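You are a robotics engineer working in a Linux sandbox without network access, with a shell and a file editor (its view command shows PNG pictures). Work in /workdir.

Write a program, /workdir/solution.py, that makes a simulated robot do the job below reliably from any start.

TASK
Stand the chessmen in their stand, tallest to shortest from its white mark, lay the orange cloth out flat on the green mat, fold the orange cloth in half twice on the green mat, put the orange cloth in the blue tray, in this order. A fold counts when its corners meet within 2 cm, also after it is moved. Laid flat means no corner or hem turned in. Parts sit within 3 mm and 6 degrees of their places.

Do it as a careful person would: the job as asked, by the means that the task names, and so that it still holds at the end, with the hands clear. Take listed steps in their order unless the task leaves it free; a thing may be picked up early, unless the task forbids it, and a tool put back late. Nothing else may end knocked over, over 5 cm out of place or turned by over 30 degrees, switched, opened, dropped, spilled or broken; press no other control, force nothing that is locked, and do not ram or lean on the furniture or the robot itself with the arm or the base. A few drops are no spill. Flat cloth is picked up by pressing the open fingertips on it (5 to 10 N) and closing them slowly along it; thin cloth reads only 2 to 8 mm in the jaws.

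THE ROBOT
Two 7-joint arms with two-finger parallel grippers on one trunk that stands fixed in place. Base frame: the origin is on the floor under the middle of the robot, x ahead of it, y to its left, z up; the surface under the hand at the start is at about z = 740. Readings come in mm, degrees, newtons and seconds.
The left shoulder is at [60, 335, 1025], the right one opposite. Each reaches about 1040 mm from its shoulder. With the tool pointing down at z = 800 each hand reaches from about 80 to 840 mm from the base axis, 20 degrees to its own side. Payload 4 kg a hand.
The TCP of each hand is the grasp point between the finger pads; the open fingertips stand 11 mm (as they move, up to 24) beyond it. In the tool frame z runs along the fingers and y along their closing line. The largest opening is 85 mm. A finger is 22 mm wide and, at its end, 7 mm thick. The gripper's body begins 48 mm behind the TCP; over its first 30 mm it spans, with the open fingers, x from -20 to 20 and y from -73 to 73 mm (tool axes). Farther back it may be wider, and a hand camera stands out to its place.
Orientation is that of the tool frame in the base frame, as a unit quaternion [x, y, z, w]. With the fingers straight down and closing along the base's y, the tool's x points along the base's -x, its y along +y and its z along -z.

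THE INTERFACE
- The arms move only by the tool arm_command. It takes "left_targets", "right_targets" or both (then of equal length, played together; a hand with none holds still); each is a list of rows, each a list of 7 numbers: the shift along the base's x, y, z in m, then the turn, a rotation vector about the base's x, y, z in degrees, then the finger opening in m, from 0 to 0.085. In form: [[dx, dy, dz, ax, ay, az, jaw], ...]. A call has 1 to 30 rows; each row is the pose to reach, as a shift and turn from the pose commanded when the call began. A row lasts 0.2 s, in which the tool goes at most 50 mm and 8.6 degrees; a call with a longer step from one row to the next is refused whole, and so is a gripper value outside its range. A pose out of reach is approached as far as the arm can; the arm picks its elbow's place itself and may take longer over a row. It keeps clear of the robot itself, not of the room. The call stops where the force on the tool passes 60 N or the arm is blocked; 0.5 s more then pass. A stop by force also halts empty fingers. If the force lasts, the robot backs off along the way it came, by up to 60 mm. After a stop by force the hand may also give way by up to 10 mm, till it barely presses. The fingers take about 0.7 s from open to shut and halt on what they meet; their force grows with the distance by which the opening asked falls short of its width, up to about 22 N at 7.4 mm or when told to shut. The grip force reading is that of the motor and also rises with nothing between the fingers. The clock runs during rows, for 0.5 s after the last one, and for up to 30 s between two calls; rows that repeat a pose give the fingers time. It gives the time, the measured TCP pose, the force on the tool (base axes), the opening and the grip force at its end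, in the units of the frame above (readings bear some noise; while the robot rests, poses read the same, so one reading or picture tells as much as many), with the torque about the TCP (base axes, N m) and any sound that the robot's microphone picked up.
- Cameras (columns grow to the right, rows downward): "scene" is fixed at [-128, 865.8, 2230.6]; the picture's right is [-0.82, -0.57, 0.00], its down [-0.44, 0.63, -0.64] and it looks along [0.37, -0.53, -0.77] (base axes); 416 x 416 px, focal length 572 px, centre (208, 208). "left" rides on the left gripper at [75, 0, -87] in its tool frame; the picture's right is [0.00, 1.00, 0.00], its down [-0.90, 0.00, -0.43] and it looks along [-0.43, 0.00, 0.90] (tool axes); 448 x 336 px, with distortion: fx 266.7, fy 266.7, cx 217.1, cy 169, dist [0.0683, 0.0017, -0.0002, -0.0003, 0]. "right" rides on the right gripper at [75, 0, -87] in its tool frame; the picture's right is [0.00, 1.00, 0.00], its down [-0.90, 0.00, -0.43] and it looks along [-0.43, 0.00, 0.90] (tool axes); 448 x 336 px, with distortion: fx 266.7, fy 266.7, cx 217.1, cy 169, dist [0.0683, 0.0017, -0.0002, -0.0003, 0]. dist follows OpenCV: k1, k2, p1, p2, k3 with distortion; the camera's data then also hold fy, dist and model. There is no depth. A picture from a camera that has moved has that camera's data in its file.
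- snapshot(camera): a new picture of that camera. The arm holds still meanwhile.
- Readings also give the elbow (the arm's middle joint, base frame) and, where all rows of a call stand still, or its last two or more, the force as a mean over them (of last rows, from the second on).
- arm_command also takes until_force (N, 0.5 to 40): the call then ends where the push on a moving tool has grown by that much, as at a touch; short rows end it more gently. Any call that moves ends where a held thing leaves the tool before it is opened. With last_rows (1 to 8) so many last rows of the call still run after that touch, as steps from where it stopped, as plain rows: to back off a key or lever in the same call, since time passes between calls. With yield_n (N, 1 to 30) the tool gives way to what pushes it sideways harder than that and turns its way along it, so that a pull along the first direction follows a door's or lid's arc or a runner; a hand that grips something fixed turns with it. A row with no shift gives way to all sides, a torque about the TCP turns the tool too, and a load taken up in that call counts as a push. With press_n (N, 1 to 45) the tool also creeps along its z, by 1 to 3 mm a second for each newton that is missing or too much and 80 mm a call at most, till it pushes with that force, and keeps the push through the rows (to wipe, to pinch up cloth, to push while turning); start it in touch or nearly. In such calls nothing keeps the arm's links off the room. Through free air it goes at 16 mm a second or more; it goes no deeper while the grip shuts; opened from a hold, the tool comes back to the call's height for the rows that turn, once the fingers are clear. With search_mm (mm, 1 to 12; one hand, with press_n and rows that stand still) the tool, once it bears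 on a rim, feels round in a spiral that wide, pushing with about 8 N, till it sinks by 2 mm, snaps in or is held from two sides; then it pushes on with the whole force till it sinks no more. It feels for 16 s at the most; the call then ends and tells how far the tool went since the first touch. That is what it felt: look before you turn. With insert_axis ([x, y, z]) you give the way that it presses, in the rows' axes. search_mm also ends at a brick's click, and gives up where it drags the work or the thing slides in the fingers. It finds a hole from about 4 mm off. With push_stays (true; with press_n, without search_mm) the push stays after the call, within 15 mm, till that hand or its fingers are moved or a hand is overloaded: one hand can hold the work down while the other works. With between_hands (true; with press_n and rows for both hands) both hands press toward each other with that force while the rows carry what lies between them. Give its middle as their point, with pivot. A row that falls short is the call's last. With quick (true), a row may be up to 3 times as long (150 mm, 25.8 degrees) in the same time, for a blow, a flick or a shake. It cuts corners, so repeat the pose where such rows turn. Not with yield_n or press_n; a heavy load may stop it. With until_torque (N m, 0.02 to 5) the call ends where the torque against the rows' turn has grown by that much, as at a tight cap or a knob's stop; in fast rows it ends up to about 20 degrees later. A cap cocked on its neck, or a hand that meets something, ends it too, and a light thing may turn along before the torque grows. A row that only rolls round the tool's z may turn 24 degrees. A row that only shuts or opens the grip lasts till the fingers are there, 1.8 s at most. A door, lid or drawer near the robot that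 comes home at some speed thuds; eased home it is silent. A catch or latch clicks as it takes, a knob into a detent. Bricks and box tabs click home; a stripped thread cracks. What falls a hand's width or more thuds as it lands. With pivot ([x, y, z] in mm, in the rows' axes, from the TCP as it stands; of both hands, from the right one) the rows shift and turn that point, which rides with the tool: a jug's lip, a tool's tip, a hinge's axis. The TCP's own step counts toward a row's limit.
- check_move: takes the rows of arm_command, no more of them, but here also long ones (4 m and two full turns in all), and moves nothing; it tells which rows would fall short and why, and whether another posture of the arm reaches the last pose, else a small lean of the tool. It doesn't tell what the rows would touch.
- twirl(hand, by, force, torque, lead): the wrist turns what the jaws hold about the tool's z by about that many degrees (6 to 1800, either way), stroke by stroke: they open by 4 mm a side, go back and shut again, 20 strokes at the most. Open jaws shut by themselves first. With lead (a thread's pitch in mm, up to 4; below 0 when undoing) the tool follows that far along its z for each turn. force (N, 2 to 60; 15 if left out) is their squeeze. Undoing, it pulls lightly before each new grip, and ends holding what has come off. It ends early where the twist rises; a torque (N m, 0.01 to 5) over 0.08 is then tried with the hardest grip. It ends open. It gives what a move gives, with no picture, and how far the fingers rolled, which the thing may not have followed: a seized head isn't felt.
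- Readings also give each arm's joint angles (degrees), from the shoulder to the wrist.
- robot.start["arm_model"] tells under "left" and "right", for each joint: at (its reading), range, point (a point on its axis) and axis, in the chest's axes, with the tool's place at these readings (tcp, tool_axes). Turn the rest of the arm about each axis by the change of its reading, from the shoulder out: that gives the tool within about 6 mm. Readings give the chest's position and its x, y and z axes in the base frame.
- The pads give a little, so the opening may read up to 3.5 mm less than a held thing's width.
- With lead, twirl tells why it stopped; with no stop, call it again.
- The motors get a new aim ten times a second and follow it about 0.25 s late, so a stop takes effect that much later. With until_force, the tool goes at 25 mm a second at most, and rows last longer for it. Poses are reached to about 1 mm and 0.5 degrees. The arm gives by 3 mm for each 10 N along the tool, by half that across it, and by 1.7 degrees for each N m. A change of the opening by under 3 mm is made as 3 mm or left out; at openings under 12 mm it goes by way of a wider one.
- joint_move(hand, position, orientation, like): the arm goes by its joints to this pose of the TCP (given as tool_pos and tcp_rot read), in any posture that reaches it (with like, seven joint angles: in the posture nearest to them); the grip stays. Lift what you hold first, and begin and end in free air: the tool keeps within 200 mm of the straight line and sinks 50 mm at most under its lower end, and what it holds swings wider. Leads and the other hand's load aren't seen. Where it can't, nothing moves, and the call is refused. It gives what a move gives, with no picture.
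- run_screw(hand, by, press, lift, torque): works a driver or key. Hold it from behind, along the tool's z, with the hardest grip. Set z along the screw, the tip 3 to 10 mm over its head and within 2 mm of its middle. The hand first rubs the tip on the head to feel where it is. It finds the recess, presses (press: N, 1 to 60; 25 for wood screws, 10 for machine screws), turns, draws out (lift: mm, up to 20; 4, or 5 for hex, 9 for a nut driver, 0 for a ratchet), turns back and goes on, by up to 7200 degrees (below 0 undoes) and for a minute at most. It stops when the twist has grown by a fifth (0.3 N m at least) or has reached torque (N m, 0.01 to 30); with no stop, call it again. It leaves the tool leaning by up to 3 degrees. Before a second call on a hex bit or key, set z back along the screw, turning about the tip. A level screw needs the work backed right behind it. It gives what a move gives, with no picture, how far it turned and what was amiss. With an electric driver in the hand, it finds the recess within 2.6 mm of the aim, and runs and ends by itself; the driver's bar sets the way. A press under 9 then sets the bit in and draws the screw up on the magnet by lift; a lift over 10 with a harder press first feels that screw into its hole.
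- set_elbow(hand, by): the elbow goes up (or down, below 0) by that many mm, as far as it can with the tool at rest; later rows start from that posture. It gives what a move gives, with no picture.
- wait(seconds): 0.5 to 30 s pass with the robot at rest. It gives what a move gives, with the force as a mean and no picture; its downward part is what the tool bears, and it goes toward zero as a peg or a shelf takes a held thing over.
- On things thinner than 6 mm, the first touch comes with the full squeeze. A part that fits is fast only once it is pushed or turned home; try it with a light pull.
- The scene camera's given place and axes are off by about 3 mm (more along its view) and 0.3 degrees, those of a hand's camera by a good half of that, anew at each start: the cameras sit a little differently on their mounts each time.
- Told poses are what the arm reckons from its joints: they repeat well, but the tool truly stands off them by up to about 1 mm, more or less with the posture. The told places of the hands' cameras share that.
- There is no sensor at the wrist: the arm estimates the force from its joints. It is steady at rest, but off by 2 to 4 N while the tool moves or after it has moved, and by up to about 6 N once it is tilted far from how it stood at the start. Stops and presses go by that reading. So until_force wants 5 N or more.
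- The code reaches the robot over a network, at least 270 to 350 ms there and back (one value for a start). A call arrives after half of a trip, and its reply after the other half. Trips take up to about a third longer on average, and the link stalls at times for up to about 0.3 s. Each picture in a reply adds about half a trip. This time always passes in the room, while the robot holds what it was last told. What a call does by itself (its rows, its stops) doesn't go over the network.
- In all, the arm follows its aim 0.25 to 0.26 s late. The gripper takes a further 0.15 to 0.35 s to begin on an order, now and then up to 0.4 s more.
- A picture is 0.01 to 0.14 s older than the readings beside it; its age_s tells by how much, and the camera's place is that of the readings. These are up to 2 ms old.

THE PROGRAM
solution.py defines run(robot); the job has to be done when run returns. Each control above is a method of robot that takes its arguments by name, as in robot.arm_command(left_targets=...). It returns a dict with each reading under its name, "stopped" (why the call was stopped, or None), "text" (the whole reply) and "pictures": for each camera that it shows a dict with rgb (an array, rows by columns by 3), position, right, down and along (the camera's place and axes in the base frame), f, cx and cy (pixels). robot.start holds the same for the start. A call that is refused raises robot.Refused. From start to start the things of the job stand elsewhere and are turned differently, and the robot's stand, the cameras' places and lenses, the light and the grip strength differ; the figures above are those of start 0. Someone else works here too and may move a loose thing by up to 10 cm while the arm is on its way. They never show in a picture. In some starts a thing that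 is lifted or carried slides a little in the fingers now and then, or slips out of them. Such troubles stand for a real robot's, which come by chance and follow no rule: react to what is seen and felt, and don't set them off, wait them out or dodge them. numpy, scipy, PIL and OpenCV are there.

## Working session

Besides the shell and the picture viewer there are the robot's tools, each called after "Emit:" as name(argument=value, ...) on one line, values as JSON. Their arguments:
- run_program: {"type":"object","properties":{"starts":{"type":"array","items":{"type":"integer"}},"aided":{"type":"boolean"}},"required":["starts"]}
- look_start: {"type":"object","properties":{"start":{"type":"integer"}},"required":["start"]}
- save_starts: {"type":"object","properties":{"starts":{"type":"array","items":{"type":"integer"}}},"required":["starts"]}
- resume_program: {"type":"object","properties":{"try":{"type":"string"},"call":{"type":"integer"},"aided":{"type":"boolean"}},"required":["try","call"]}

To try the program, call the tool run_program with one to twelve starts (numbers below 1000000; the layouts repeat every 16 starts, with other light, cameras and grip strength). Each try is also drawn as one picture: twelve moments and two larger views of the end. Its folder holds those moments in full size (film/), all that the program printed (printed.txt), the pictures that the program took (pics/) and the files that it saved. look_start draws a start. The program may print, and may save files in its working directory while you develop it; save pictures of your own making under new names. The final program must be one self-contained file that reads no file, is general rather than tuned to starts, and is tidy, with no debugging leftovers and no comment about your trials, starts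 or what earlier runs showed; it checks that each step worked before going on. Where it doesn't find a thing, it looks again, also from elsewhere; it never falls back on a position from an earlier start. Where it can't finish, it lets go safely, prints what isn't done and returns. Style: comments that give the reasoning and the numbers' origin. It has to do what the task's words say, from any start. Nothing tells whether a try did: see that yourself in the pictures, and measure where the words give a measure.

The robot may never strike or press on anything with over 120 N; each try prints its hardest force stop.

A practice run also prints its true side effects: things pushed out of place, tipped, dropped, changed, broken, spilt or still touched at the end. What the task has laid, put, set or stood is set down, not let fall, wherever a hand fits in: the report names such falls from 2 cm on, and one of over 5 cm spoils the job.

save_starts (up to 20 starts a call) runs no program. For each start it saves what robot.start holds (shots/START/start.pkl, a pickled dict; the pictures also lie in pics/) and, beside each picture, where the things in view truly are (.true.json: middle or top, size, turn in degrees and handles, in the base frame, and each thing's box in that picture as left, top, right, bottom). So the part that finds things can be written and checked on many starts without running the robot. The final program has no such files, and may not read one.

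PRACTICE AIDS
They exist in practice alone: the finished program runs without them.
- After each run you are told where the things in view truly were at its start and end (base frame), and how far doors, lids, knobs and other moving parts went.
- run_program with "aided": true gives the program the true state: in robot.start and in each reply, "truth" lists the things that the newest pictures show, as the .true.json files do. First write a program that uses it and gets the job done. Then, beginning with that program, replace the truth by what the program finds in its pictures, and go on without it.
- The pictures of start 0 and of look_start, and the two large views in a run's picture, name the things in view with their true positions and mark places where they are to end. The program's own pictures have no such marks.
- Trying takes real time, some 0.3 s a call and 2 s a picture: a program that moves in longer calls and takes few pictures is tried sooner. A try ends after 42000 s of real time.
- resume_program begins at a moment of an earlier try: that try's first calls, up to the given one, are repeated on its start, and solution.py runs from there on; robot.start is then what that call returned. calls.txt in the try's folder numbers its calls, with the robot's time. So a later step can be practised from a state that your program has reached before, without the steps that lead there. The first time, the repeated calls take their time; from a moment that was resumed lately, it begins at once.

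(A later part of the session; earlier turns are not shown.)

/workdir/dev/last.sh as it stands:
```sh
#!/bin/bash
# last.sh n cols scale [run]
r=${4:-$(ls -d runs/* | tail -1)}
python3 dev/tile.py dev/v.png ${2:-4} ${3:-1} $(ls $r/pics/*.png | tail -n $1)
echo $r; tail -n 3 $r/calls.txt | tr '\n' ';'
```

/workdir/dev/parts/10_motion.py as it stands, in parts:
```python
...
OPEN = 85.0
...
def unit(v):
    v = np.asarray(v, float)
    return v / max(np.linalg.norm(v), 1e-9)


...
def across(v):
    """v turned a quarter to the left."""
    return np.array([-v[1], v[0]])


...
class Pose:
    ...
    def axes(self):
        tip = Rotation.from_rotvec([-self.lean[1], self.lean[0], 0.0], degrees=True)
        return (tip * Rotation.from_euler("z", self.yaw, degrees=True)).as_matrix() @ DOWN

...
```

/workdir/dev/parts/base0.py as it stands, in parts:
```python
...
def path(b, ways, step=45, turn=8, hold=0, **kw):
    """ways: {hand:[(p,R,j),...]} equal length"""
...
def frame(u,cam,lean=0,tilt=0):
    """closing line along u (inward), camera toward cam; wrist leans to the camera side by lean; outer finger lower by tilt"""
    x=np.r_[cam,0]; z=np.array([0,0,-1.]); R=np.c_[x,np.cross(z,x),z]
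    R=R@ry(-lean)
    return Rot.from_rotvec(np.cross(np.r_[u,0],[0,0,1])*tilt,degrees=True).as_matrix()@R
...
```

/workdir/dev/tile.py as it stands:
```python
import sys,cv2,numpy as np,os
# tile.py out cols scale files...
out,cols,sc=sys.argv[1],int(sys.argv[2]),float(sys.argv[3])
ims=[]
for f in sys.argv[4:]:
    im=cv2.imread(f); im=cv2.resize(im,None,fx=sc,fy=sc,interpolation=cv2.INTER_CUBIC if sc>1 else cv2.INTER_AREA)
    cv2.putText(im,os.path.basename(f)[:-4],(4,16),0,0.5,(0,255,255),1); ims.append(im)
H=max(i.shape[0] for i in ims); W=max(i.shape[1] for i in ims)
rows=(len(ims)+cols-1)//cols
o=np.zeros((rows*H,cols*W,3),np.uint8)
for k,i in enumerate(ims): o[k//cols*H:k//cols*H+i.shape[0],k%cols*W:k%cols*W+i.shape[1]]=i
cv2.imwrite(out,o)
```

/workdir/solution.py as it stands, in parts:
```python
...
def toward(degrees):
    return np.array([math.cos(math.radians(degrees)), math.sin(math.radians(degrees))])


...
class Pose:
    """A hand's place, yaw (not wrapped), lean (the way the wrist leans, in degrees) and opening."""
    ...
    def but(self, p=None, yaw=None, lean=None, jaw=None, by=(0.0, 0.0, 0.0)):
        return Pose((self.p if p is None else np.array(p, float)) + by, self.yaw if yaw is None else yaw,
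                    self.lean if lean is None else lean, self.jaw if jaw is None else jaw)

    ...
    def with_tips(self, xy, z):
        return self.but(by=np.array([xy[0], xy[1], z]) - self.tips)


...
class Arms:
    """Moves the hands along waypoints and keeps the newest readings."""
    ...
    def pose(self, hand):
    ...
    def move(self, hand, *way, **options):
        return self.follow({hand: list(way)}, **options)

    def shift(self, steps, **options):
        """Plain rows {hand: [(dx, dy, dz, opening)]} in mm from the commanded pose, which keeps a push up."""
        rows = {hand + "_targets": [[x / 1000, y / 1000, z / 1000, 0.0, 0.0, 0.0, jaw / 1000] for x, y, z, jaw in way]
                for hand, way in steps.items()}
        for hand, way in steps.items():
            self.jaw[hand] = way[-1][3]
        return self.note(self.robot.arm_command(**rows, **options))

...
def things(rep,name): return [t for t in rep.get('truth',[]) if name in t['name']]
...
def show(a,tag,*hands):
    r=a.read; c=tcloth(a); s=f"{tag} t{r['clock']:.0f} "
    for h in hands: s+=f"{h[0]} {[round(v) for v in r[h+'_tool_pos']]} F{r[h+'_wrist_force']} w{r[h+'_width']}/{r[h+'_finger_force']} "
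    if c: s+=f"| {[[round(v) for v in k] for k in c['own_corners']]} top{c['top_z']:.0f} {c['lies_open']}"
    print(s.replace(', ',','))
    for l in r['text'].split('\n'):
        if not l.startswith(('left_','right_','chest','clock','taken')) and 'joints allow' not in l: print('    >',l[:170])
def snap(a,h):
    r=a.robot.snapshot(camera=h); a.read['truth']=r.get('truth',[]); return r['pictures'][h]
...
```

View /workdir/dev/v.png

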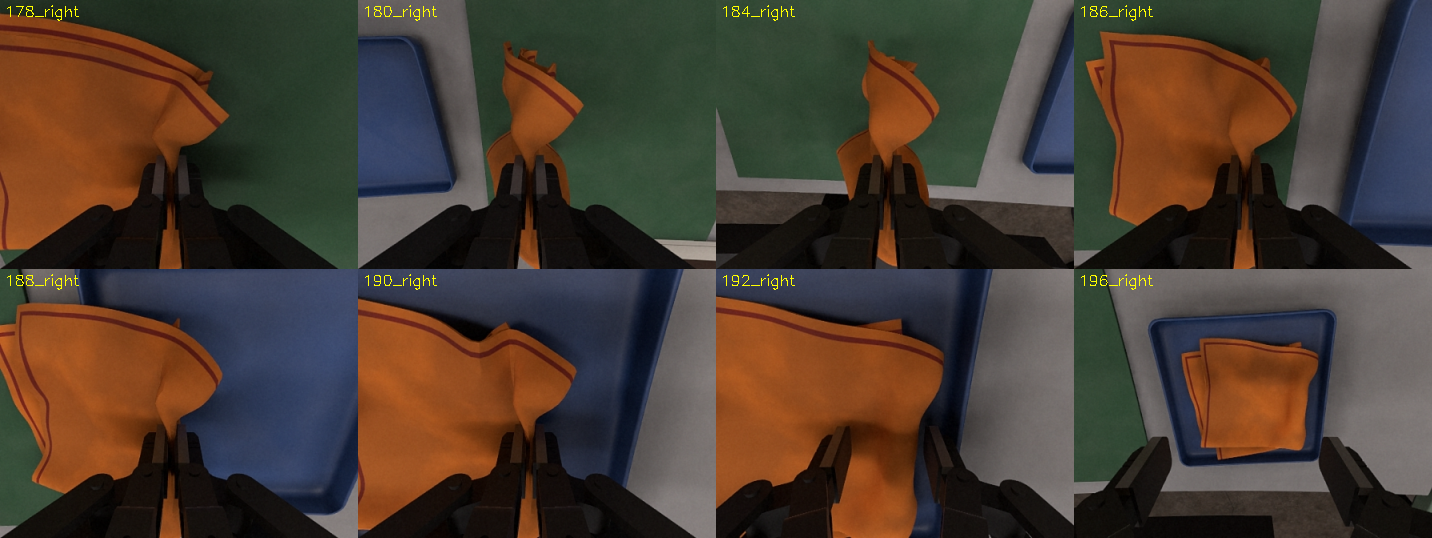

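```bash
cd /workdir && cat > dev/parts/run.py <<'EOF'
def run(robot):
    a=Arms(robot)
    print({k:v for k,v in robot.start['pictures']['left'].items() if k!='rgb'})
    print(robot.start['text'][:3000])
    a.move('left',Pose((470,200,900),0)); snap(a,'left')
    a.move('left',Pose((560,265,860),0)); snap(a,'left')
    # side views
    P=Pose((0,0,0),0,lean=(-50,0))
    a.move('left',P.but(p=(360,170,900)),P.but(p=(330,170,830))); snap(a,'left'); show(a,'side','left')
    a.move('left',P.but(p=(400,270,860))); snap(a,'left'); show(a,'side','left')
    a.move('left',Pose((500,265,900),0),Pose((500,265,900),180)); snap(a,'left'); show(a,'side','left')
    for t in a.read['truth']: print(t)
EOF
cat dev/parts/{10_motion,dbg,exp1,run}.py > solution.py
```

```text
(no output)
```

Emit:
run_program(starts=[0], aided=true)

```text
start 0: the program ran to its end; ended at 22 s after 11 calls; force stops 0; side effects: none; picture: runs/024_start0/film.png
truly, at the start (base frame, mm): walnut display stand middle [554.0, 265.0, 750.0], turned -87.0 degrees; brass king middle [433.0, 175.0, 780.0], turned -81.0 degrees; brass queen middle [381.0, 147.0, 775.0], turned 129.0 degrees; brass bishop middle [622.0, 198.0, 770.0], turned -60.0 degrees; brass rook middle [492.0, 254.0, 765.0], turned 3.0 degrees; brass pawn middle [489.0, 160.0, 761.0], turned -56.0 degrees; brass pawn middle [449.0, 334.0, 761.0], turned 17.0 degrees; orange cloth middle [748.0, -397.0, 759.0], its own corners [[668.0, -360.0, 741.0], [669.0, -449.0, 754.0], [839.0, -386.0, 751.0], [753.0, -307.0, 746.0]], 31% lying open; green mat top [512.0, -80.0, 744.0], turned 90.0 degrees; blue tray top [482.0, -406.0, 744.0], turned 93.0 degrees; blue tray middle [482.0, -406.0, 752.0], turned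 -87.0 degrees; chessmen leaflet middle [786.0, 220.0, 873.0], turned -90.0 degrees
truly, at the end (base frame, mm): walnut display stand middle [554.0, 265.0, 750.0], turned -87.0 degrees; brass king middle [433.0, 175.0, 780.0], turned -81.0 degrees; brass queen middle [381.0, 147.0, 775.0], turned 129.0 degrees; brass rook middle [492.0, 254.0, 765.0], turned 3.0 degrees; brass pawn middle [489.0, 160.0, 761.0], turned -56.0 degrees; brass pawn middle [449.0, 334.0, 761.0], turned 17.0 degrees; orange cloth middle [748.0, -397.0, 759.0], its own corners [[668.0, -360.0, 741.0], [669.0, -449.0, 754.0], [839.0, -386.0, 751.0], [753.0, -307.0, 746.0]], 31% lying open; green mat top [512.0, -80.0, 744.0], turned 90.0 degrees; blue tray top [482.0, -406.0, 744.0], turned 93.0 degrees; chessmen leaflet middle [786.0, 220.0, 873.0], turned -90.0 degrees; blue tray middle [482.0, -406.0, 752.0], turned -87.0 degrees
.0], [0.0, 1.0, 0.0], [0.0, 0.0, 1.0]]
side t10 l [412,195,890] F[1.9,1.9,-1.3] w85.2/0.1 | [[668,-360,741],[669,-449,754],[839,-386,751],[753,-307,746]] top802 0.31
    > left hand out of reach, approached as far as the arm can: row 6 (row 6: joint 4 at its end (1 is at the shoulder); short by 25.0 mm and 6.0 degrees)
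side t12 l [412,195,890] F[1.8,1.4,-0.6] w85.2/0.0 | [[668,-360,741],[669,-449,754],[839,-386,751],[753,-307,746]] top802 0.31
    > left hand out of reach, approached as far as the arm can: row 1 (row 1: joint 4 at its end (1 is at the shoulder); short by 40.0 mm and 6.0 degrees)
side t21 l [500,264,900] F[1.7,-1.7,-1.3] w85.2/0.1 | [[668,-360,741],[669,-449,754],[839,-386,751],[753,-307,746]] top802 0.31
{'name': 'walnut display stand', 'centre': [554.0, 265.0, 750.0], 'size': [260.0, 52.0, 20.0], 'yaw': -87.0, 'tilt': 0, 'foot_top_z': [740.0, 760.0]}
{'name': 'brass king', 'centre': [433.0, 175.0, 780.0], 'size': [20.0, 20.0, 80.0], 'yaw': -81.0, 'tilt': 0, 'foot_top_z': [740.0, 820.0]}
{'name': 'brass queen', 'centre': [381.0, 147.0, 775.0], 'size': [20.0, 20.0, 69.0], 'yaw': 129.0, 'tilt': 0, 'foot_top_z': [740.0, 809.0]}
{'name': 'brass bishop', 'centre': [622.0, 198.0, 770.0], 'size': [20.0, 20.0, 60.0], 'yaw': -60.0, 'tilt': 0, 'foot_top_z': [740.0, 800.0]}
{'name': 'brass rook', 'centre': [492.0, 254.0, 765.0], 'size': [20.0, 20.0, 50.0], 'yaw': 3.0, 'tilt': 0, 'foot_top_z': [740.0, 790.0]}
{'name': 'brass pawn', 'centre': [489.0, 160.0, 761.0], 'size': [20.0, 20.0, 42.0], 'yaw': -56.0, 'tilt': 0, 'foot_top_z': [740.0, 782.0]}
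{'name': 'brass pawn', 'centre': [449.0, 334.0, 761.0], 'size': [20.0, 20.0, 42.0], 'yaw': 17.0, 'tilt': 0, 'foot_top_z': [740.0, 782.0]}
{'name': 'orange cloth', 'centre': [748.0, -397.0, 759.0], 'corners': [[652.0, -370.0, 759.0], [669.0, -449.0, 754.0], [879.0, -420.0, 741.0], [846.0, -327.0, 771.0]], 'top_z': 802.0, 'own_corners': [[668.0, -360.0, 741.0], [669.0, -449.0, 754.0], [839.0, -386.0, 751.0], [753.0, -307.0, 746.0]], 'lies_open': 0.31}
{'name': 'green mat', 'top': [512.0, -80.0, 744.0], 'size': [356.0, 356.0], 'yaw': 90.0}
{'name': 'blue tray', 'top': [482.0, -406.0, 744.0], 'size': [188.0, 188.0], 'yaw': 93.0}
{'name': 'chessmen leaflet', 'centre': [786.0, 220.0, 873.0], 'size': [420.0, 193.0, 265.0], 'yaw': -90.0, 'tilt': 0, 'foot_top_z': [740.0, 1005.0]}
{'name': 'blue tray', 'centre': [482.0, -406.0, 752.0], 'size': [200.0, 200.0, 25.0], 'yaw': -87.0, 'tilt': 0, 'foot_top_z': [740.0, 765.0]}
```

```bash
cd /workdir && dev/last.sh 5 3 1.3; head -c 2500 runs/024_start0/printed.txt
```

```text
runs/024_start0
9 19.2 s arm_command;10 21.4 s arm_command;11 21.8 s snapshot;{'position': array([ 358.3,  152.7, 1161.1]), 'right': array([ 9.e-04,  1.e+00, -7.e-04]), 'down': array([ 9.029e-01, -6.000e-04,  4.299e-01]), 'along': array([ 0.4299, -0.001 , -0.9029]), 'f': 266.7, 'cx': 217.1, 'cy': 169.0, 'fy': 266.7, 'dist': array([ 0.0683,  0.0017, -0.0002, -0.0003,  0.    ]), 'model': 'radial', 'age_s': 0.089}
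clock: 0.0
left_tool_pos: [433.6, 153.1, 1074.2]
left_tcp_rot: [0.0, 1.0, 0.0, 0.0]
left_wrist_force: [0.0, 0.0, 0.0]
left_wrist_torque: [0.0, 0.0, 0.0]
left_width: 85.2
left_finger_force: 0.1
left_joint angles: [-0.9, 17.6, -36.0, 83.9, 10.3, 81.9, 144.8]
left_elbow: [183.8, 339.2, 1426.9]
right_tool_pos: [494.9, -224.7, 1031.8]
right_tcp_rot: [0.0, 1.0, 0.0, 0.0]
right_wrist_force: [0.0, 0.0, 0.0]
right_wrist_torque: [0.0, 0.0, 0.0]
right_width: 85.2
right_finger_force: 0.1
right_joint angles: [-20.1, 28.8, -53.9, 83.4, 23.3, 79.5, 145.4]
right_elbow: [244.2, -406.0, 1395.9]
chest position: [-0.1, 0.1, 1024.8]
chest axes: [[1.0, 0.0, 0.0], [0.0, 1.0, 0.0], [0.0, 0.0, 1.0]]
side t10 l [412,195,890] F[1.9,1.9,-1.3] w85.2/0.1 | [[668,-360,741],[669,-449,754],[839,-386,751],[753,-307,746]] top802 0.31
    > left hand out of reach, approached as far as the arm can: row 6 (row 6: joint 4 at its end (1 is at the shoulder); short by 25.0 mm and 6.0 degrees)
side t12 l [412,195,890] F[1.8,1.4,-0.6] w85.2/0.0 | [[668,-360,741],[669,-449,754],[839,-386,751],[753,-307,746]] top802 0.31
    > left hand out of reach, approached as far as the arm can: row 1 (row 1: joint 4 at its end (1 is at the shoulder); short by 40.0 mm and 6.0 degrees)
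side t21 l [500,264,900] F[1.7,-1.7,-1.3] w85.2/0.1 | [[668,-360,741],[669,-449,754],[839,-386,751],[753,-307,746]] top802 0.31
{'name': 'walnut display stand', 'centre': [554.0, 265.0, 750.0], 'size': [260.0, 52.0, 20.0], 'yaw': -87.0, 'tilt': 0, 'foot_top_z': [740.0, 760.0]}
{'name': 'brass king', 'centre': [433.0, 175.0, 780.0], 'size': [20.0, 20.0, 80.0], 'yaw': -81.0, 'tilt': 0, 'foot_top_z': [740.0, 820.0]}
{'name': 'brass queen', 'centre': [381.0, 147.0, 775.0], 'size': [20.0, 20.0, 69.0], 'yaw': 129.0, 'tilt': 0, 'foot_top_z': [740.0, 809.0]}
{'name': 'brass bishop', 'centre': [622.0, 198.0, 770.0], 'size': [20.0, 20.0, 60.0], 'yaw': -60.0, 'tilt': 0, 'foot_top_z': [740.0, 800.0]}
{'name': 'brass rook', 'centre': [492.0, 254.0, 765.0], 'size': [20.0, 20.0, 50.0], 'yaw': 3.0, 'tilt': 0, 'foot_top_z': [740.0, 790.0]}
{'name': 'brass pawn', 'centre': [489.0, 160.0, 761.0], 'size': [20.0, 20.0, 42.
```

View /workdir/dev/v.png

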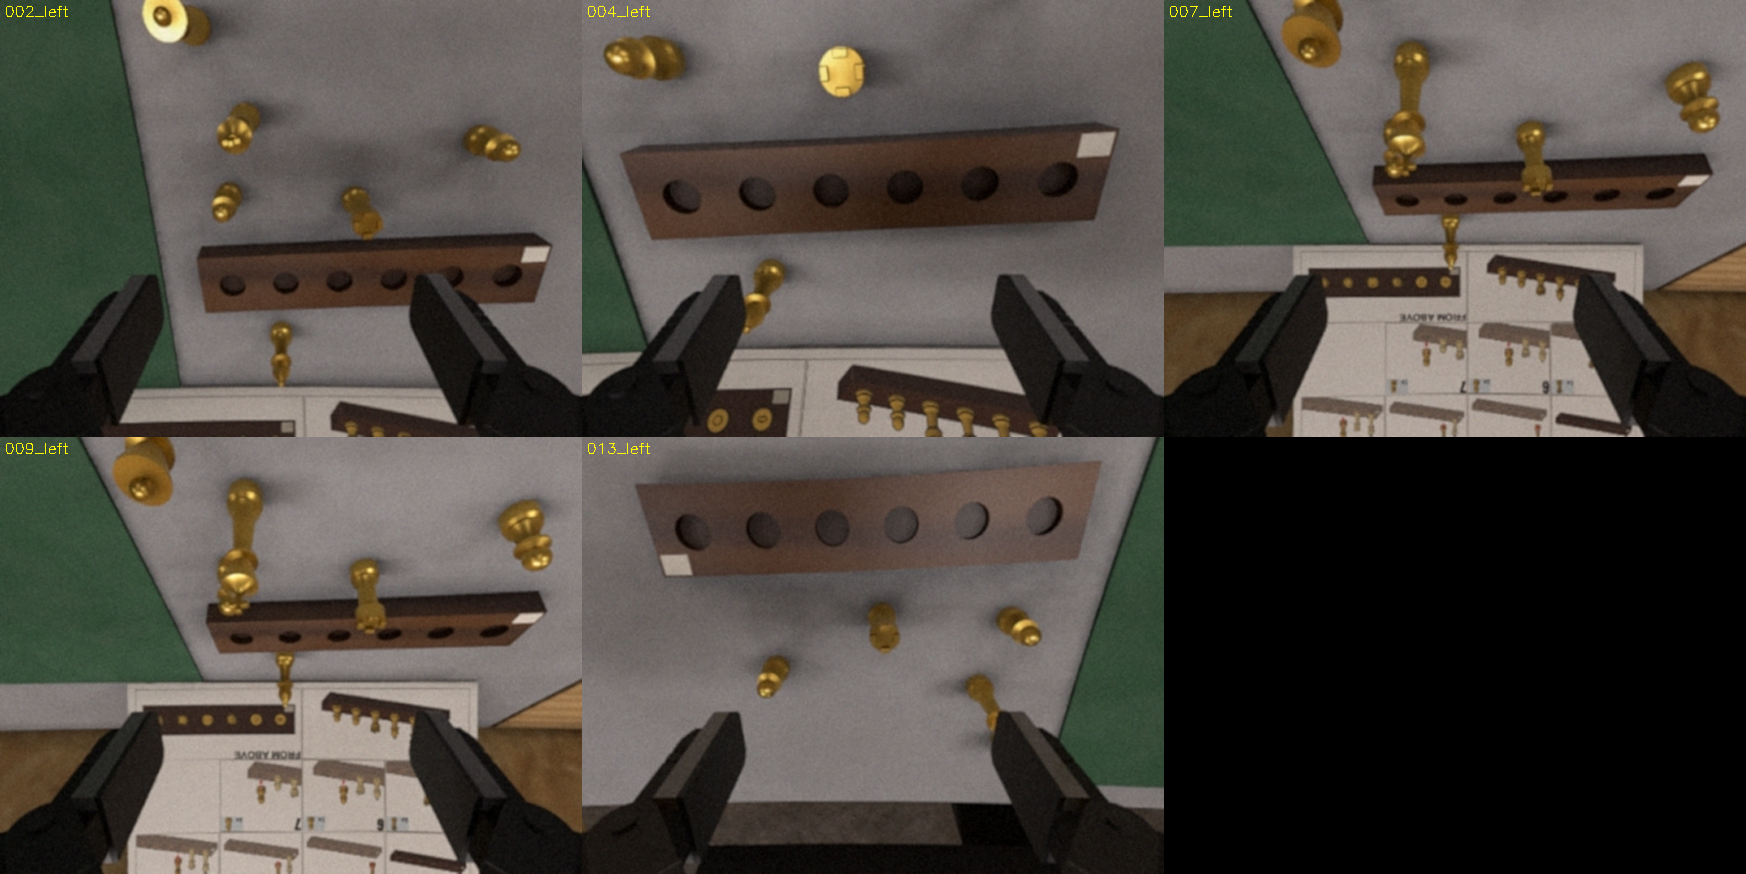

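```bash
cd /workdir && cat > dev/parts/run.py <<'EOF'
def run(robot):
    a=Arms(robot)
    a.move('left',Pose((400,450,1050),20))
    P=Pose((0,0,0),-260,lean=toward(-80)*58)
    a.move('right',Pose((470,-60,1000),-260),P.but(p=(470,20,900)),P.but(p=(470,90,810))); snap(a,'right'); show(a,'side','right')
    a.move('right',P.but(p=(400,80,810))); snap(a,'right'); show(a,'side','right')
    a.move('right',P.but(p=(400,40,810)),P.but(p=(600,40,810)),P.but(p=(600,130,810))); snap(a,'right'); show(a,'side','right')
    a.move('right',P.but(p=(600,0,900)))
    P=Pose((0,0,0),270,lean=toward(90)*58)
    a.move('left',Pose((480,480,1000),270),P.but(p=(480,480,900)),P.but(p=(480,400,810))); snap(a,'left'); show(a,'side','left')
    a.move('left',P.but(p=(500,400,830)),P.but(p=(505,330,830))); snap(a,'left'); show(a,'side','left')
EOF
cat dev/parts/{10_motion,dbg,exp1,run}.py > solution.py
```

```text
(no output)
```

Emit:
run_program(starts=[0], aided=true)

```text
start 0: the program ran to its end; ended at 36 s after 16 calls; force stops 0; side effects: none; picture: runs/025_start0/film.png
truly, at the start (base frame, mm): walnut display stand middle [554.0, 265.0, 750.0], turned -87.0 degrees; brass king middle [433.0, 175.0, 780.0], turned -81.0 degrees; brass queen middle [381.0, 147.0, 775.0], turned 129.0 degrees; brass bishop middle [622.0, 198.0, 770.0], turned -60.0 degrees; brass rook middle [492.0, 254.0, 765.0], turned 3.0 degrees; brass pawn middle [489.0, 160.0, 761.0], turned -56.0 degrees; brass pawn middle [449.0, 334.0, 761.0], turned 17.0 degrees; orange cloth middle [748.0, -397.0, 759.0], its own corners [[668.0, -360.0, 741.0], [669.0, -449.0, 754.0], [839.0, -386.0, 751.0], [753.0, -307.0, 746.0]], 31% lying open; green mat top [512.0, -80.0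, 744.0], turned 90.0 degrees; blue tray top [482.0, -406.0, 744.0], turned 93.0 degrees; blue tray middle [482.0, -406.0, 752.0], turned -87.0 degrees; chessmen leaflet middle [786.0, 220.0, 873.0], turned -90.0 degrees
truly, at the end (base frame, mm): walnut display stand middle [554.0, 265.0, 750.0], turned -87.0 degrees; brass king middle [433.0, 175.0, 780.0], turned -81.0 degrees; brass queen middle [381.0, 147.0, 775.0], turned 129.0 degrees; brass bishop middle [622.0, 198.0, 770.0], turned -60.0 degrees; brass rook middle [492.0, 254.0, 765.0], turned 3.0 degrees; brass pawn middle [489.0, 160.0, 761.0], turned -56.0 degrees; brass pawn middle [449.0, 334.0, 761.0], turned 17.0 degrees; orange cloth middle [748.0, -397.0, 759.0], its own corners [[668.0, -360.0, 741.0], [669.0, -449.0, 754.0], [839.0, -386.0, 751.0], [753.0, -307.0, 746.0]], 31% lying open; green mat top [512.0, -80.0, 744.0], turned 90.0 degrees; blue tray top [482.0, -406.0, 744.0], turned 93.0 degrees; chessmen leaflet middle [786.0, 220.0, 873.0], turned -90.0 degrees; red tape gun middle [409.0, 697.0, 769.0], turned 5.0 degrees; blue tray middle [482.0, -406.0, 752.0], turned -87.0 degrees
side t14 r [470,90,810] F[0.0,0.4,0.7] w85.2/0.1 | [[668,-360,741],[669,-449,754],[839,-386,751],[753,-307,746]] top802 0.31
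side t16 r [400,80,811] F[0.3,1.5,0.2] w85.2/0.0 | [[668,-360,741],[669,-449,754],[839,-386,751],[753,-307,746]] top802 0.31
side t19 r [600,130,810] F[-0.5,0.4,-0.2] w85.2/0.1 | [[668,-360,741],[669,-449,754],[839,-386,751],[753,-307,746]] top802 0.31
side t33 l [480,400,810] F[-1.3,-1.1,0.8] w85.2/0.0 | [[668,-360,741],[669,-449,754],[839,-386,751],[753,-307,746]] top802 0.31
side t35 l [505,331,830] F[-0.3,-0.2,0.4] w85.2/0.1 | [[668,-360,741],[669,-449,754],[839,-386,751],[753,-307,746]] top802 0.31
```

```bash
cd /workdir && dev/last.sh 5 3 1.3
```

```text
runs/025_start0
14 33.5 s snapshot;15 35.1 s arm_command;16 35.5 s snapshot;
```

View /workdir/dev/v.png

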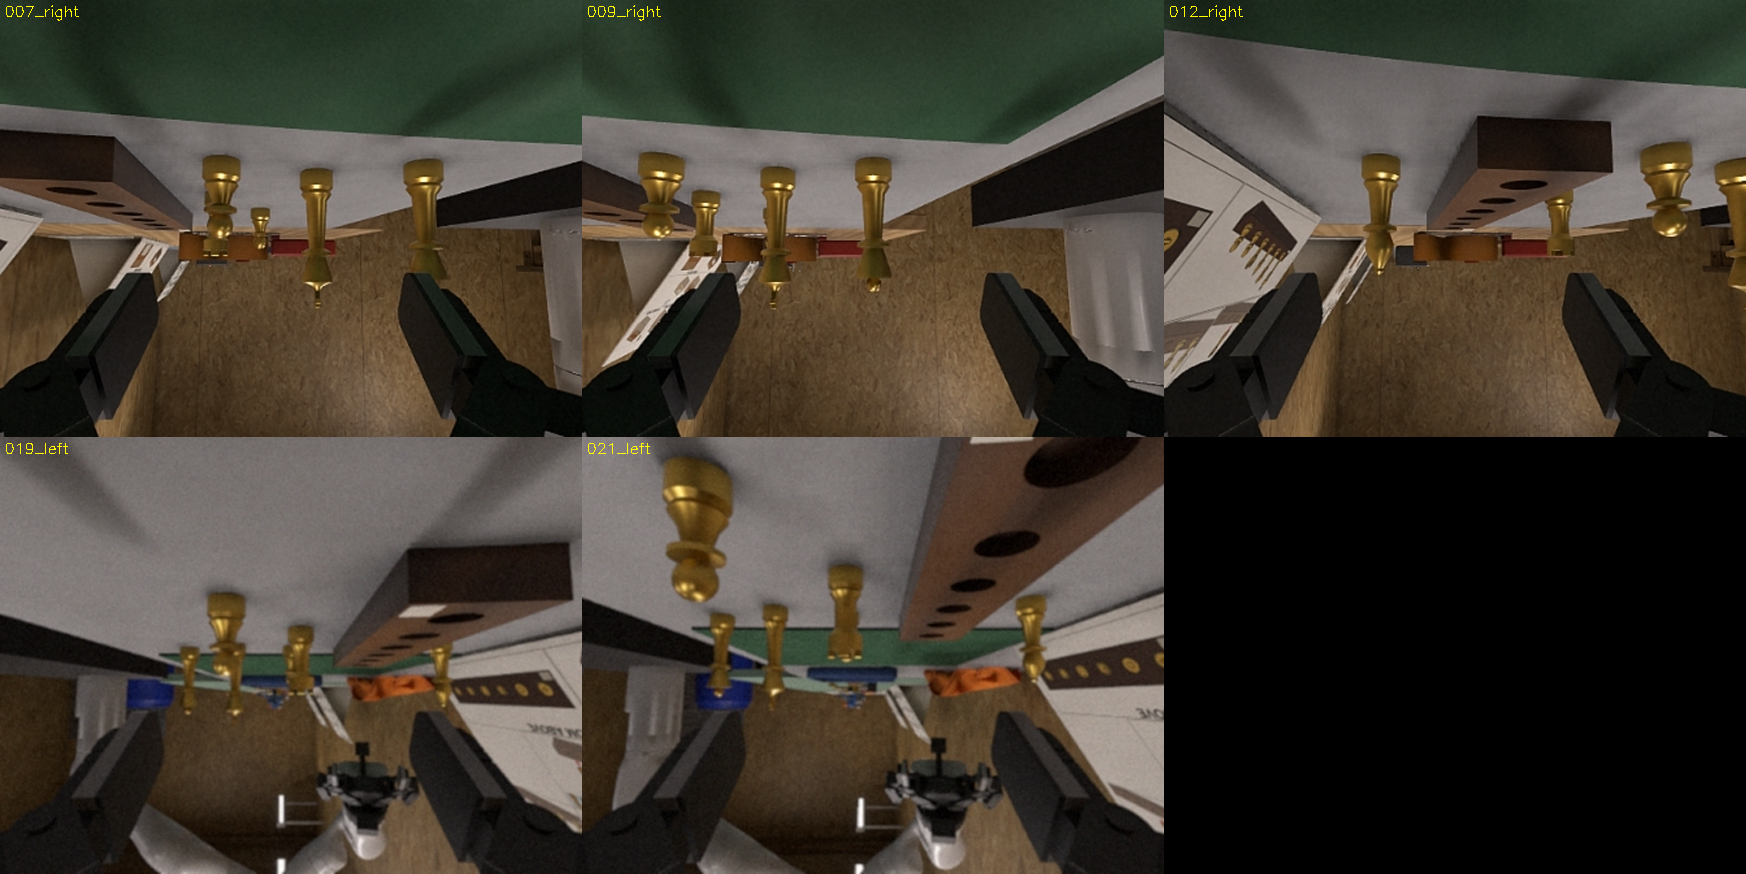

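```bash
cd /workdir && cat > dev/parts/20_camera.py <<'EOF'


class Picture:
    """A camera's picture with the geometry that links its pixels to the base frame.
    mount corrects the told place (mm) and axes (degrees) of the camera, both in its own axes."""

    def __init__(self, shot, jaw=OPEN, mount=(0.0,) * 6):
        self.shot, self.jaw = shot, jaw
        self.rgb = np.asarray(shot["rgb"], np.float32)
        told = np.array([shot["right"], shot["down"], shot["along"]], float).T
        self.position = np.array(shot["position"], float) + told @ np.array(mount[:3])
        self.axes = told @ Rotation.from_rotvec(mount[3:], degrees=True).as_matrix()
        self.focus = np.array([shot["f"], shot.get("fy", shot["f"])], float)
        self.centre = np.array([shot["cx"], shot["cy"]], float)
        self.dist = np.array(shot.get("dist", np.zeros(5)), float)

    def pixels(self, points):
        """Columns and rows of points (..., 3); far off the picture for those behind the camera."""
        local = (np.asarray(points, float) - self.position) @ self.axes
        depth = np.maximum(local[..., 2], 1e-3)
        x, y = np.clip(local[..., 0] / depth, -1.5, 1.5), np.clip(local[..., 1] / depth, -1.5, 1.5)
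        k1, k2, p1, p2, k3 = self.dist
        r2 = x * x + y * y
        radial = 1.0 + r2 * (k1 + r2 * (k2 + r2 * k3))
        bent = np.stack([x * radial + 2 * p1 * x * y + p2 * (r2 + 2 * x * x),
                         y * radial + 2 * p2 * x * y + p1 * (r2 + 2 * y * y)], axis=-1)
        return np.where(local[..., 2:] > 1.0, bent * self.focus + self.centre, -1e4)

    def rays(self, pixels):
        lens = np.array([[self.focus[0], 0, self.centre[0]], [0, self.focus[1], self.centre[1]], [0, 0, 1]])
        flat = cv2.undistortPoints(np.asarray(pixels, float).reshape(-1, 1, 2), lens, self.dist).reshape(-1, 2)
        return (np.column_stack([flat, np.ones(len(flat))]) @ self.axes.T).reshape(np.shape(pixels)[:-1] + (3,))

    def on_level(self, pixels, z):
        """Where the rays through these pixels meet the height z."""
        rays = self.rays(pixels)
        return (self.position + rays * ((z - self.position[2]) / np.minimum(rays[..., 2:], -1e-3)))[..., :2]

    def sample(self, image, points):
        """An image of this picture's size, read at points (rows, columns, 3); 0 off the picture."""
        at = self.pixels(points).astype(np.float32)
        return cv2.remap(np.asarray(image, np.float32), at[..., 0], at[..., 1], cv2.INTER_LINEAR)
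EOF
cat > dev/lib.py <<'EOF'
import json,glob,sys,os,pickle,re
import numpy as np, cv2
def build(*names):
    src=''.join(open(f).read() for f in sorted(glob.glob('/workdir/dev/parts/[0-9][0-9]_*.py')) if not names or os.path.basename(f)[:2] in names)
    g={}; exec(compile(src,'parts','exec'),g); return g
def shot(f):
    f=f.rsplit('.',1)[0] if f.endswith(('.png','.json')) else f
    d=json.load(open(f+'.json')); d['rgb']=cv2.imread(f+'.png')[:,:,::-1].copy(); return d
def save(f,rgb): cv2.imwrite(f,np.clip(rgb,0,255).astype(np.uint8)[:,:,::-1] if rgb.ndim==3 else np.clip(rgb,0,255).astype(np.uint8))
def tile(ims,cols):
    ims=[np.dstack([i]*3) if i.ndim==2 else i for i in ims]
    H=max(i.shape[0] for i in ims); W=max(i.shape[1] for i in ims); rows=(len(ims)+cols-1)//cols
    o=np.zeros((rows*H,cols*W,3),np.float32)
    for k,i in enumerate(ims): o[k//cols*H:k//cols*H+i.shape[0],k%cols*W:k%cols*W+i.shape[1]]=i
    return o
np.set_printoptions(precision=1,suppress=True,linewidth=200)
EOF
cat runs/025_start0/pics/009_right.json; cat > dev/t1.py <<'EOF'
from lib import *
globals().update(build())
R='/workdir/runs/025_start0/pics/'
ims=[]
for f,p in [('007_right',(433,175)),('009_right',(433,175)),('009_right',(381,147)),('012_right',(622,198)),('009_right',(492,254)),('021_left',(492,254)),('012_right',(489,160)),('009_right',(489,160))]:
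    s=shot(R+f); s={**s,**s.get('camera',{})}
    P=Picture(s); u=across(unit(np.array(p)-P.position[:2]))
    k=8; z,t=np.mgrid[88:-6:-1/k,-14:14:1/k]
    pts=np.dstack([p[0]+u[0]*t,p[1]+u[1]*t,740+z])
    im=P.sample(P.rgb,pts)*1.5
    for zz in range(0,90,10): im[(88-zz)*k,:,:]=im[(88-zz)*k,:,:]*0.5+100
    for tt in(-10,-5,0,5,10): im[:,(14+tt)*k]=im[:,(14+tt)*k]*0.6+60
    ims.append(im)
save('/workdir/dev/v.png',tile(ims,8))
EOF
cd dev && python3 t1.py
```

```text
{"position": [419.3, -31.7, 792.6], "right": [-0.9853, -0.171, 0.0018], "down": [-0.0179, 0.113, 0.9934], "along": [-0.17, 0.9788, -0.1144], "f": 266.7, "cx": 217.1, "cy": 169.0, "fy": 266.7, "dist": [0.0683, 0.0017, -0.0002, -0.0003, 0], "model": "radial", "age_s": 0.095}
```

View /workdir/dev/v.png

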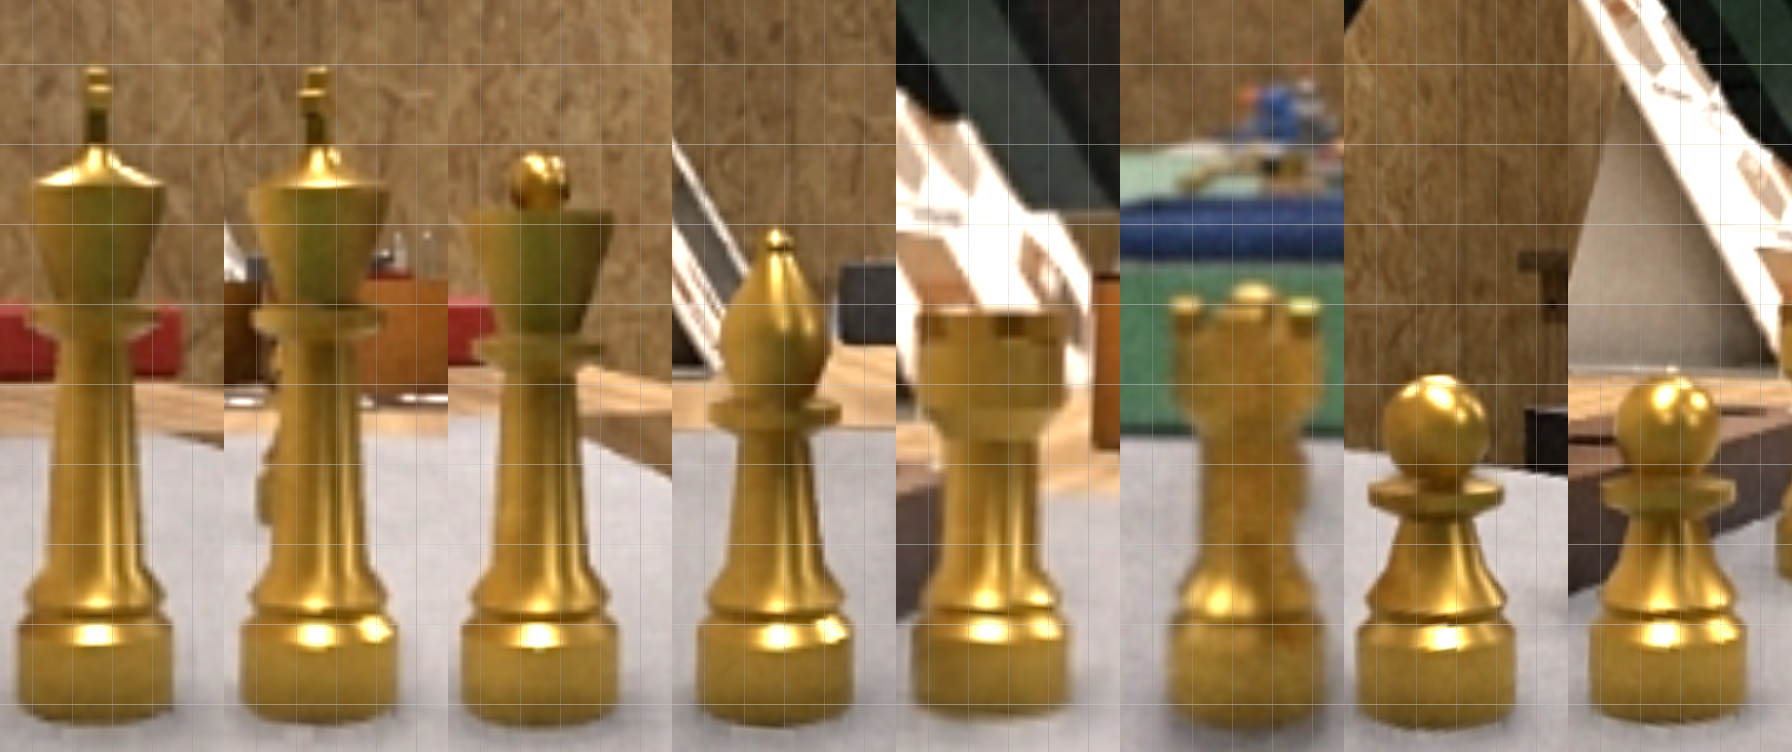

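```bash
cd /workdir/dev && cat > t1.py <<'EOF'
from lib import *
globals().update(build())
R='/workdir/runs/024_start0/pics/'
ims=[]
for f in ['004_left','013_left','000_left']:
    if not os.path.exists(R+f+'.png'): P=Picture(shot('/workdir/shots/0/pics/'+f))
    else: P=Picture(shot(R+f))
    u=toward(-87); v=across(u); k=5
    b,a=np.mgrid[35:-35:-1/k,-140:140:1/k]
    pts=np.dstack([554+u[0]*a+v[0]*b,265+u[1]*a+v[1]*b,760+0*a])
    im=P.sample(P.rgb,pts)*1.7
    for zz in range(-30,31,10): im[(35-zz)*k]=im[(35-zz)*k]*0.6+60
    for tt in range(-130,131,10): im[:,(140+tt)*k]=im[:,(140+tt)*k]*0.6+60
    ims.append(im)
save('/workdir/dev/v.png',tile(ims,1))
EOF
python3 t1.py
```

```text
(no output)
```

View /workdir/dev/v.png

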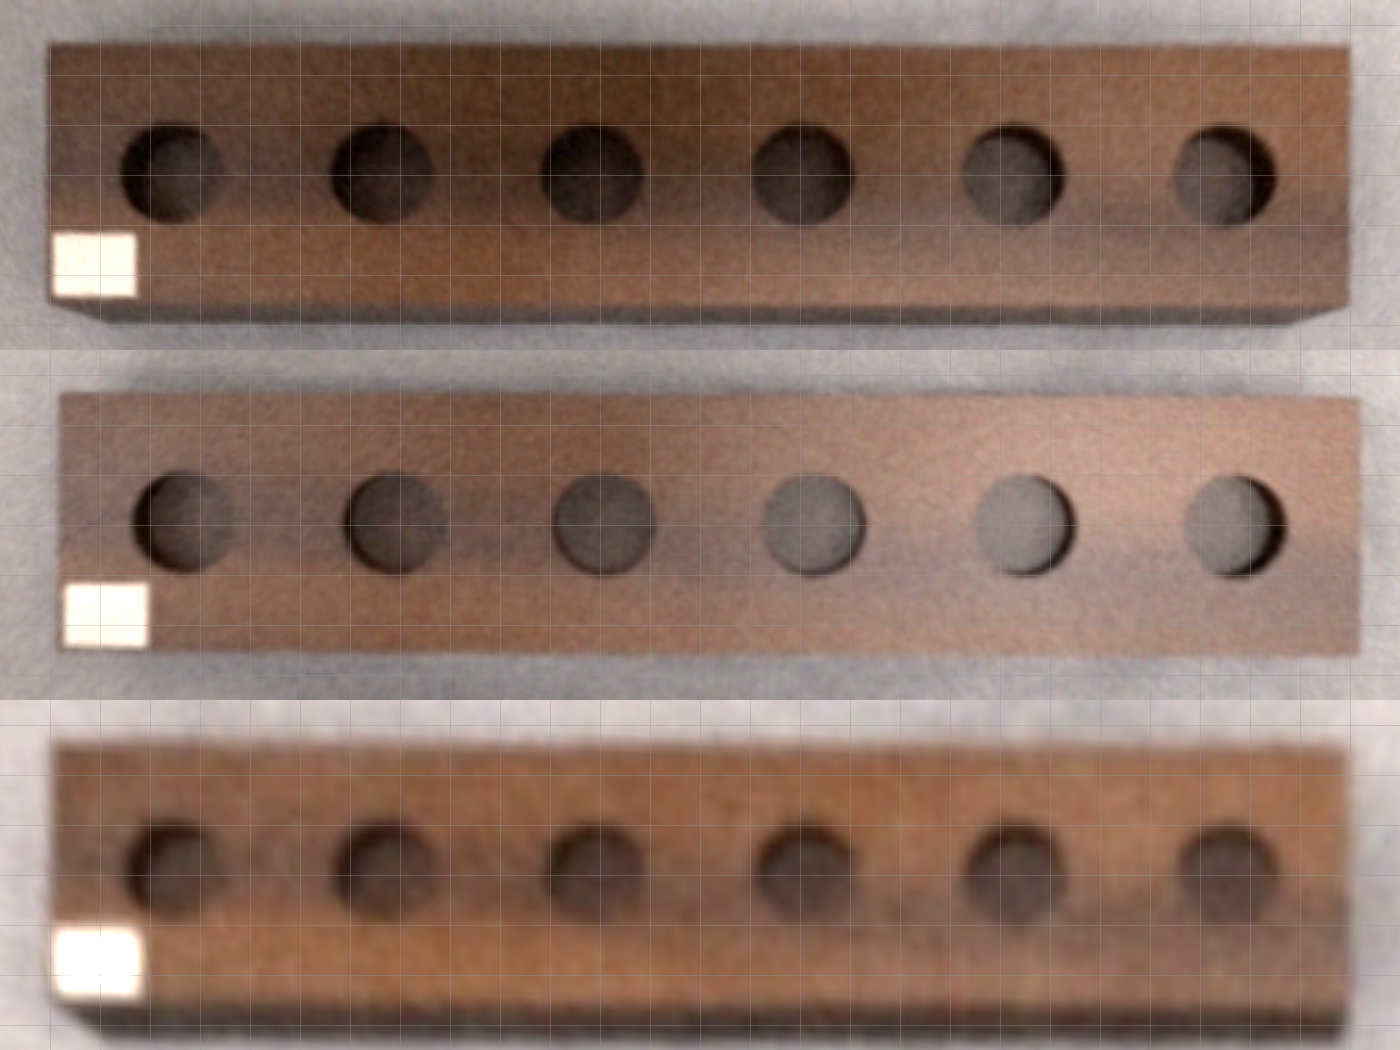

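```bash
cd /workdir && cat > dev/parts/run.py <<'EOF'
def sh(a,tag,name):
    r=a.read; h='left'; t=[ (x['centre'],x['tilt']) for x in things(r,name)]
    print(f"{tag} t{r['clock']:.0f} {r[h+'_tool_pos']} F{r[h+'_wrist_force']} w{r[h+'_width']}/{r[h+'_finger_force']} {t}".replace(', ',','))
    for l in r['text'].split('\n'):
        if not l.startswith(('left_','right_','chest','clock','taken')) and 'joints allow' not in l: print('    >',l[:200])
def run(robot):
    a=Arms(robot); snap(a,'left')
    S=things(a.read,'stand')[0]; c=np.array(S['centre'][:2]); u=toward(S['yaw'])
    men=sorted([t for t in a.read['truth'] if 'brass' in t['name']],key=lambda t:-t['size'][2])
    for i,(m,off) in enumerate(zip(men,[(0,0),(1,0),(0,1.5),(2,0),(0,0),(-2,-2)])):
        H=m['size'][2]; p=np.array(m['centre'][:2]); n=m['name']
        g={80:42,69:38,60:28,50:28,42:18}[int(H)]
        P=Pose((0,0,0),90+3,jaw=36)
        a.move('left',P.with_tips(p,850)); snap(a,'left')
        a.move('left',P.with_tips(p,740+g),step=25)
        a.shift({'left':[(0,0,0,0)]*3}); sh(a,'closed',n); snap(a,'left')
        Q=a.pose('left'); z0=Q.p[2]
        a.move('left',Q.but(by=(0,0,90))); sh(a,'lifted',n)
        T=c+u*(i-2.5)*42+off
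        a.move('left',Q.but(p=(*T,z0+90)),Q.but(p=(*T,z0+26))); snap(a,'left'); sh(a,'over',n)
        a.move('left',Q.but(p=(*T,z0+8)),step=2,until_force=6); sh(a,'down %.1f'%(a.pose('left').p[2]-z0),n)
        if a.pose('left').p[2]-z0>17:
            a.shift({'left':[(0,0,0,0)]*3},press_n=8,search_mm=5); sh(a,'search %.1f'%(a.pose('left').p[2]-z0),n)
        a.shift({'left':[(0,0,0,30)]*2})
        a.move('left',a.pose('left').but(by=(0,0,90))); snap(a,'left'); sh(a,'left',n)
EOF
cat dev/parts/{10_motion,dbg,exp1,run}.py > solution.py
```

```text
(no output)
```

Emit:
run_program(starts=[0], aided=true)

```text
start 0: the program ran to its end; ended at 126 s after 76 calls; force stops 0; side effects: none; picture: runs/026_start0/film.png
truly, at the start (base frame, mm): walnut display stand middle [554.0, 265.0, 750.0], turned -87.0 degrees; brass king middle [433.0, 175.0, 780.0], turned -81.0 degrees; brass queen middle [381.0, 147.0, 775.0], turned 129.0 degrees; brass bishop middle [622.0, 198.0, 770.0], turned -60.0 degrees; brass rook middle [492.0, 254.0, 765.0], turned 3.0 degrees; brass pawn middle [489.0, 160.0, 761.0], turned -56.0 degrees; brass pawn middle [449.0, 334.0, 761.0], turned 17.0 degrees; orange cloth middle [748.0, -397.0, 759.0], its own corners [[668.0, -360.0, 741.0], [669.0, -449.0, 754.0], [839.0, -386.0, 751.0], [753.0, -307.0, 746.0]], 31% lying open; green mat top [512.0, -80.0, 744.0], turned 90.0 degrees; blue tray top [482.0, -406.0, 744.0], turned 93.0 degrees; blue tray middle [482.0, -406.0, 752.0], turned -87.0 degrees; chessmen leaflet middle [786.0, 220.0, 873.0], turned -90.0 degrees
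truly, at the end (base frame, mm): walnut display stand middle [554.0, 265.0, 750.0], turned -87.0 degrees; brass king middle [549.0, 370.0, 792.0], turned -81.0 degrees; brass queen middle [552.0, 328.0, 787.0], turned 129.0 degrees; brass bishop middle [553.0, 286.0, 782.0], turned -54.0 degrees; brass rook middle [555.0, 244.0, 777.0], turned 3.0 degrees; brass pawn middle [557.0, 202.0, 773.0], turned -56.0 degrees; brass pawn middle [559.0, 160.0, 773.0], turned 16.0 degrees; orange cloth middle [748.0, -397.0, 759.0], its own corners [[668.0, -360.0, 741.0], [669.0, -449.0, 754.0], [839.0, -386.0, 751.0], [753.0, -307.0, 746.0]], 31% lying open; green mat top [512.0, -80.0, 744.0], turned 90.0 degrees; blue tray top [482.0, -406.0, 744.0], turned 93.0 degrees; chessmen leaflet middle [786.0, 220.0, 873.0], turned -90.0 degrees; blue tray middle [482.0, -406.0, 752.0], turned -87.0 degrees
80.7] F[0.4,0.0,-1.5] w18.8/21.9 [([492.0,254.0,855.0],0)]
over t74 [557.9,243.6,816.4] F[0.0,-1.6,-1.0] w18.8/21.4 [([557.0,243.0,791.0],0)]
down 20.0 t77 [557.4,244.2,810.5] F[0.4,-1.9,-1.1] w18.8/22.0 [([557.0,244.0,785.0],0)]
    > stopped in row 6 (left hand): the force on the tool changed by as much as was asked; the commanded pose now lies on the row's line, as far along as the tool got
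search 11.6 t82 [554.9,244.6,802.1] F[1.9,-1.4,-0.3] w18.8/21.9 [([554.0,244.0,777.0],0)]
    > the left tool went since the first touch: [-2.5, 0.6, -8.5]
    > stopped in row 3 (left hand): it sank and bears again, or is held from two sides; the commanded pose is now the measured one
left t85 [554.8,245.0,892.7] F[0.2,-0.7,-0.5] w29.6/0.1 [([554.0,244.0,777.0],0)]
closed t91 [489.1,159.4,780.5] F[-0.4,-0.7,-1.3] w16.4/21.6 [([489.0,160.0,761.0],1),([449.0,334.0,761.0],0)]
lifted t93 [489.6,159.6,871.3] F[-0.4,0.6,-1.2] w16.4/22.1 [([490.0,160.0,852.0],1),([449.0,334.0,761.0],0)]
over t94 [557.7,201.5,804.8] F[0.5,0.3,-2.5] w16.4/21.9 [([557.0,202.0,786.0],1),([449.0,334.0,761.0],0)]
down 11.8 t98 [557.0,202.2,792.3] F[-0.4,0.5,-1.1] w16.4/21.6 [([557.0,202.0,773.0],0),([449.0,334.0,761.0],0)]
    > stopped in row 9 (left hand): the force on the tool changed by as much as was asked; the commanded pose now lies on the row's line, as far along as the tool got
left t101 [556.0,202.3,883.0] F[1.0,-0.3,-0.3] w30.0/0.0 [([557.0,202.0,773.0],0),([449.0,334.0,761.0],0)]
closed t107 [449.1,333.9,780.4] F[0.0,-0.7,-0.9] w16.4/21.7 [([557.0,202.0,773.0],0),([449.0,334.0,761.0],0)]
lifted t109 [449.3,334.1,870.6] F[0.6,-0.4,-1.9] w16.4/21.7 [([557.0,202.0,773.0],0),([449.0,334.0,851.0],0)]
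over t111 [557.7,158.1,805.8] F[0.6,-1.1,-2.1] w16.4/21.7 [([557.0,202.0,773.0],0),([557.0,159.0,786.0],0)]
down 19.8 t114 [557.5,158.6,800.2] F[0.1,0.0,-1.6] w16.4/21.6 [([557.0,202.0,773.0],0),([557.0,159.0,781.0],0)]
    > stopped in row 6 (left hand): the force on the tool changed by as much as was asked; the commanded pose now lies on the row's line, as far along as the tool got
search 10.9 t122 [560.2,159.1,791.3] F[0.5,0.2,-0.8] w16.4/21.8 [([557.0,202.0,773.0],0),([560.0,160.0,773.0],2)]
    > the left tool went since the first touch: [2.6, 0.5, -8.8]
    > stopped in row 3 (left hand): it sank and bears again, or is held from two sides; the commanded pose is now the measured one
left t126 [560.5,158.7,881.8] F[0.3,0.1,-1.1] w30.0/0.2 [([557.0,202.0,773.0],0),([559.0,160.0,773.0],0)]
```

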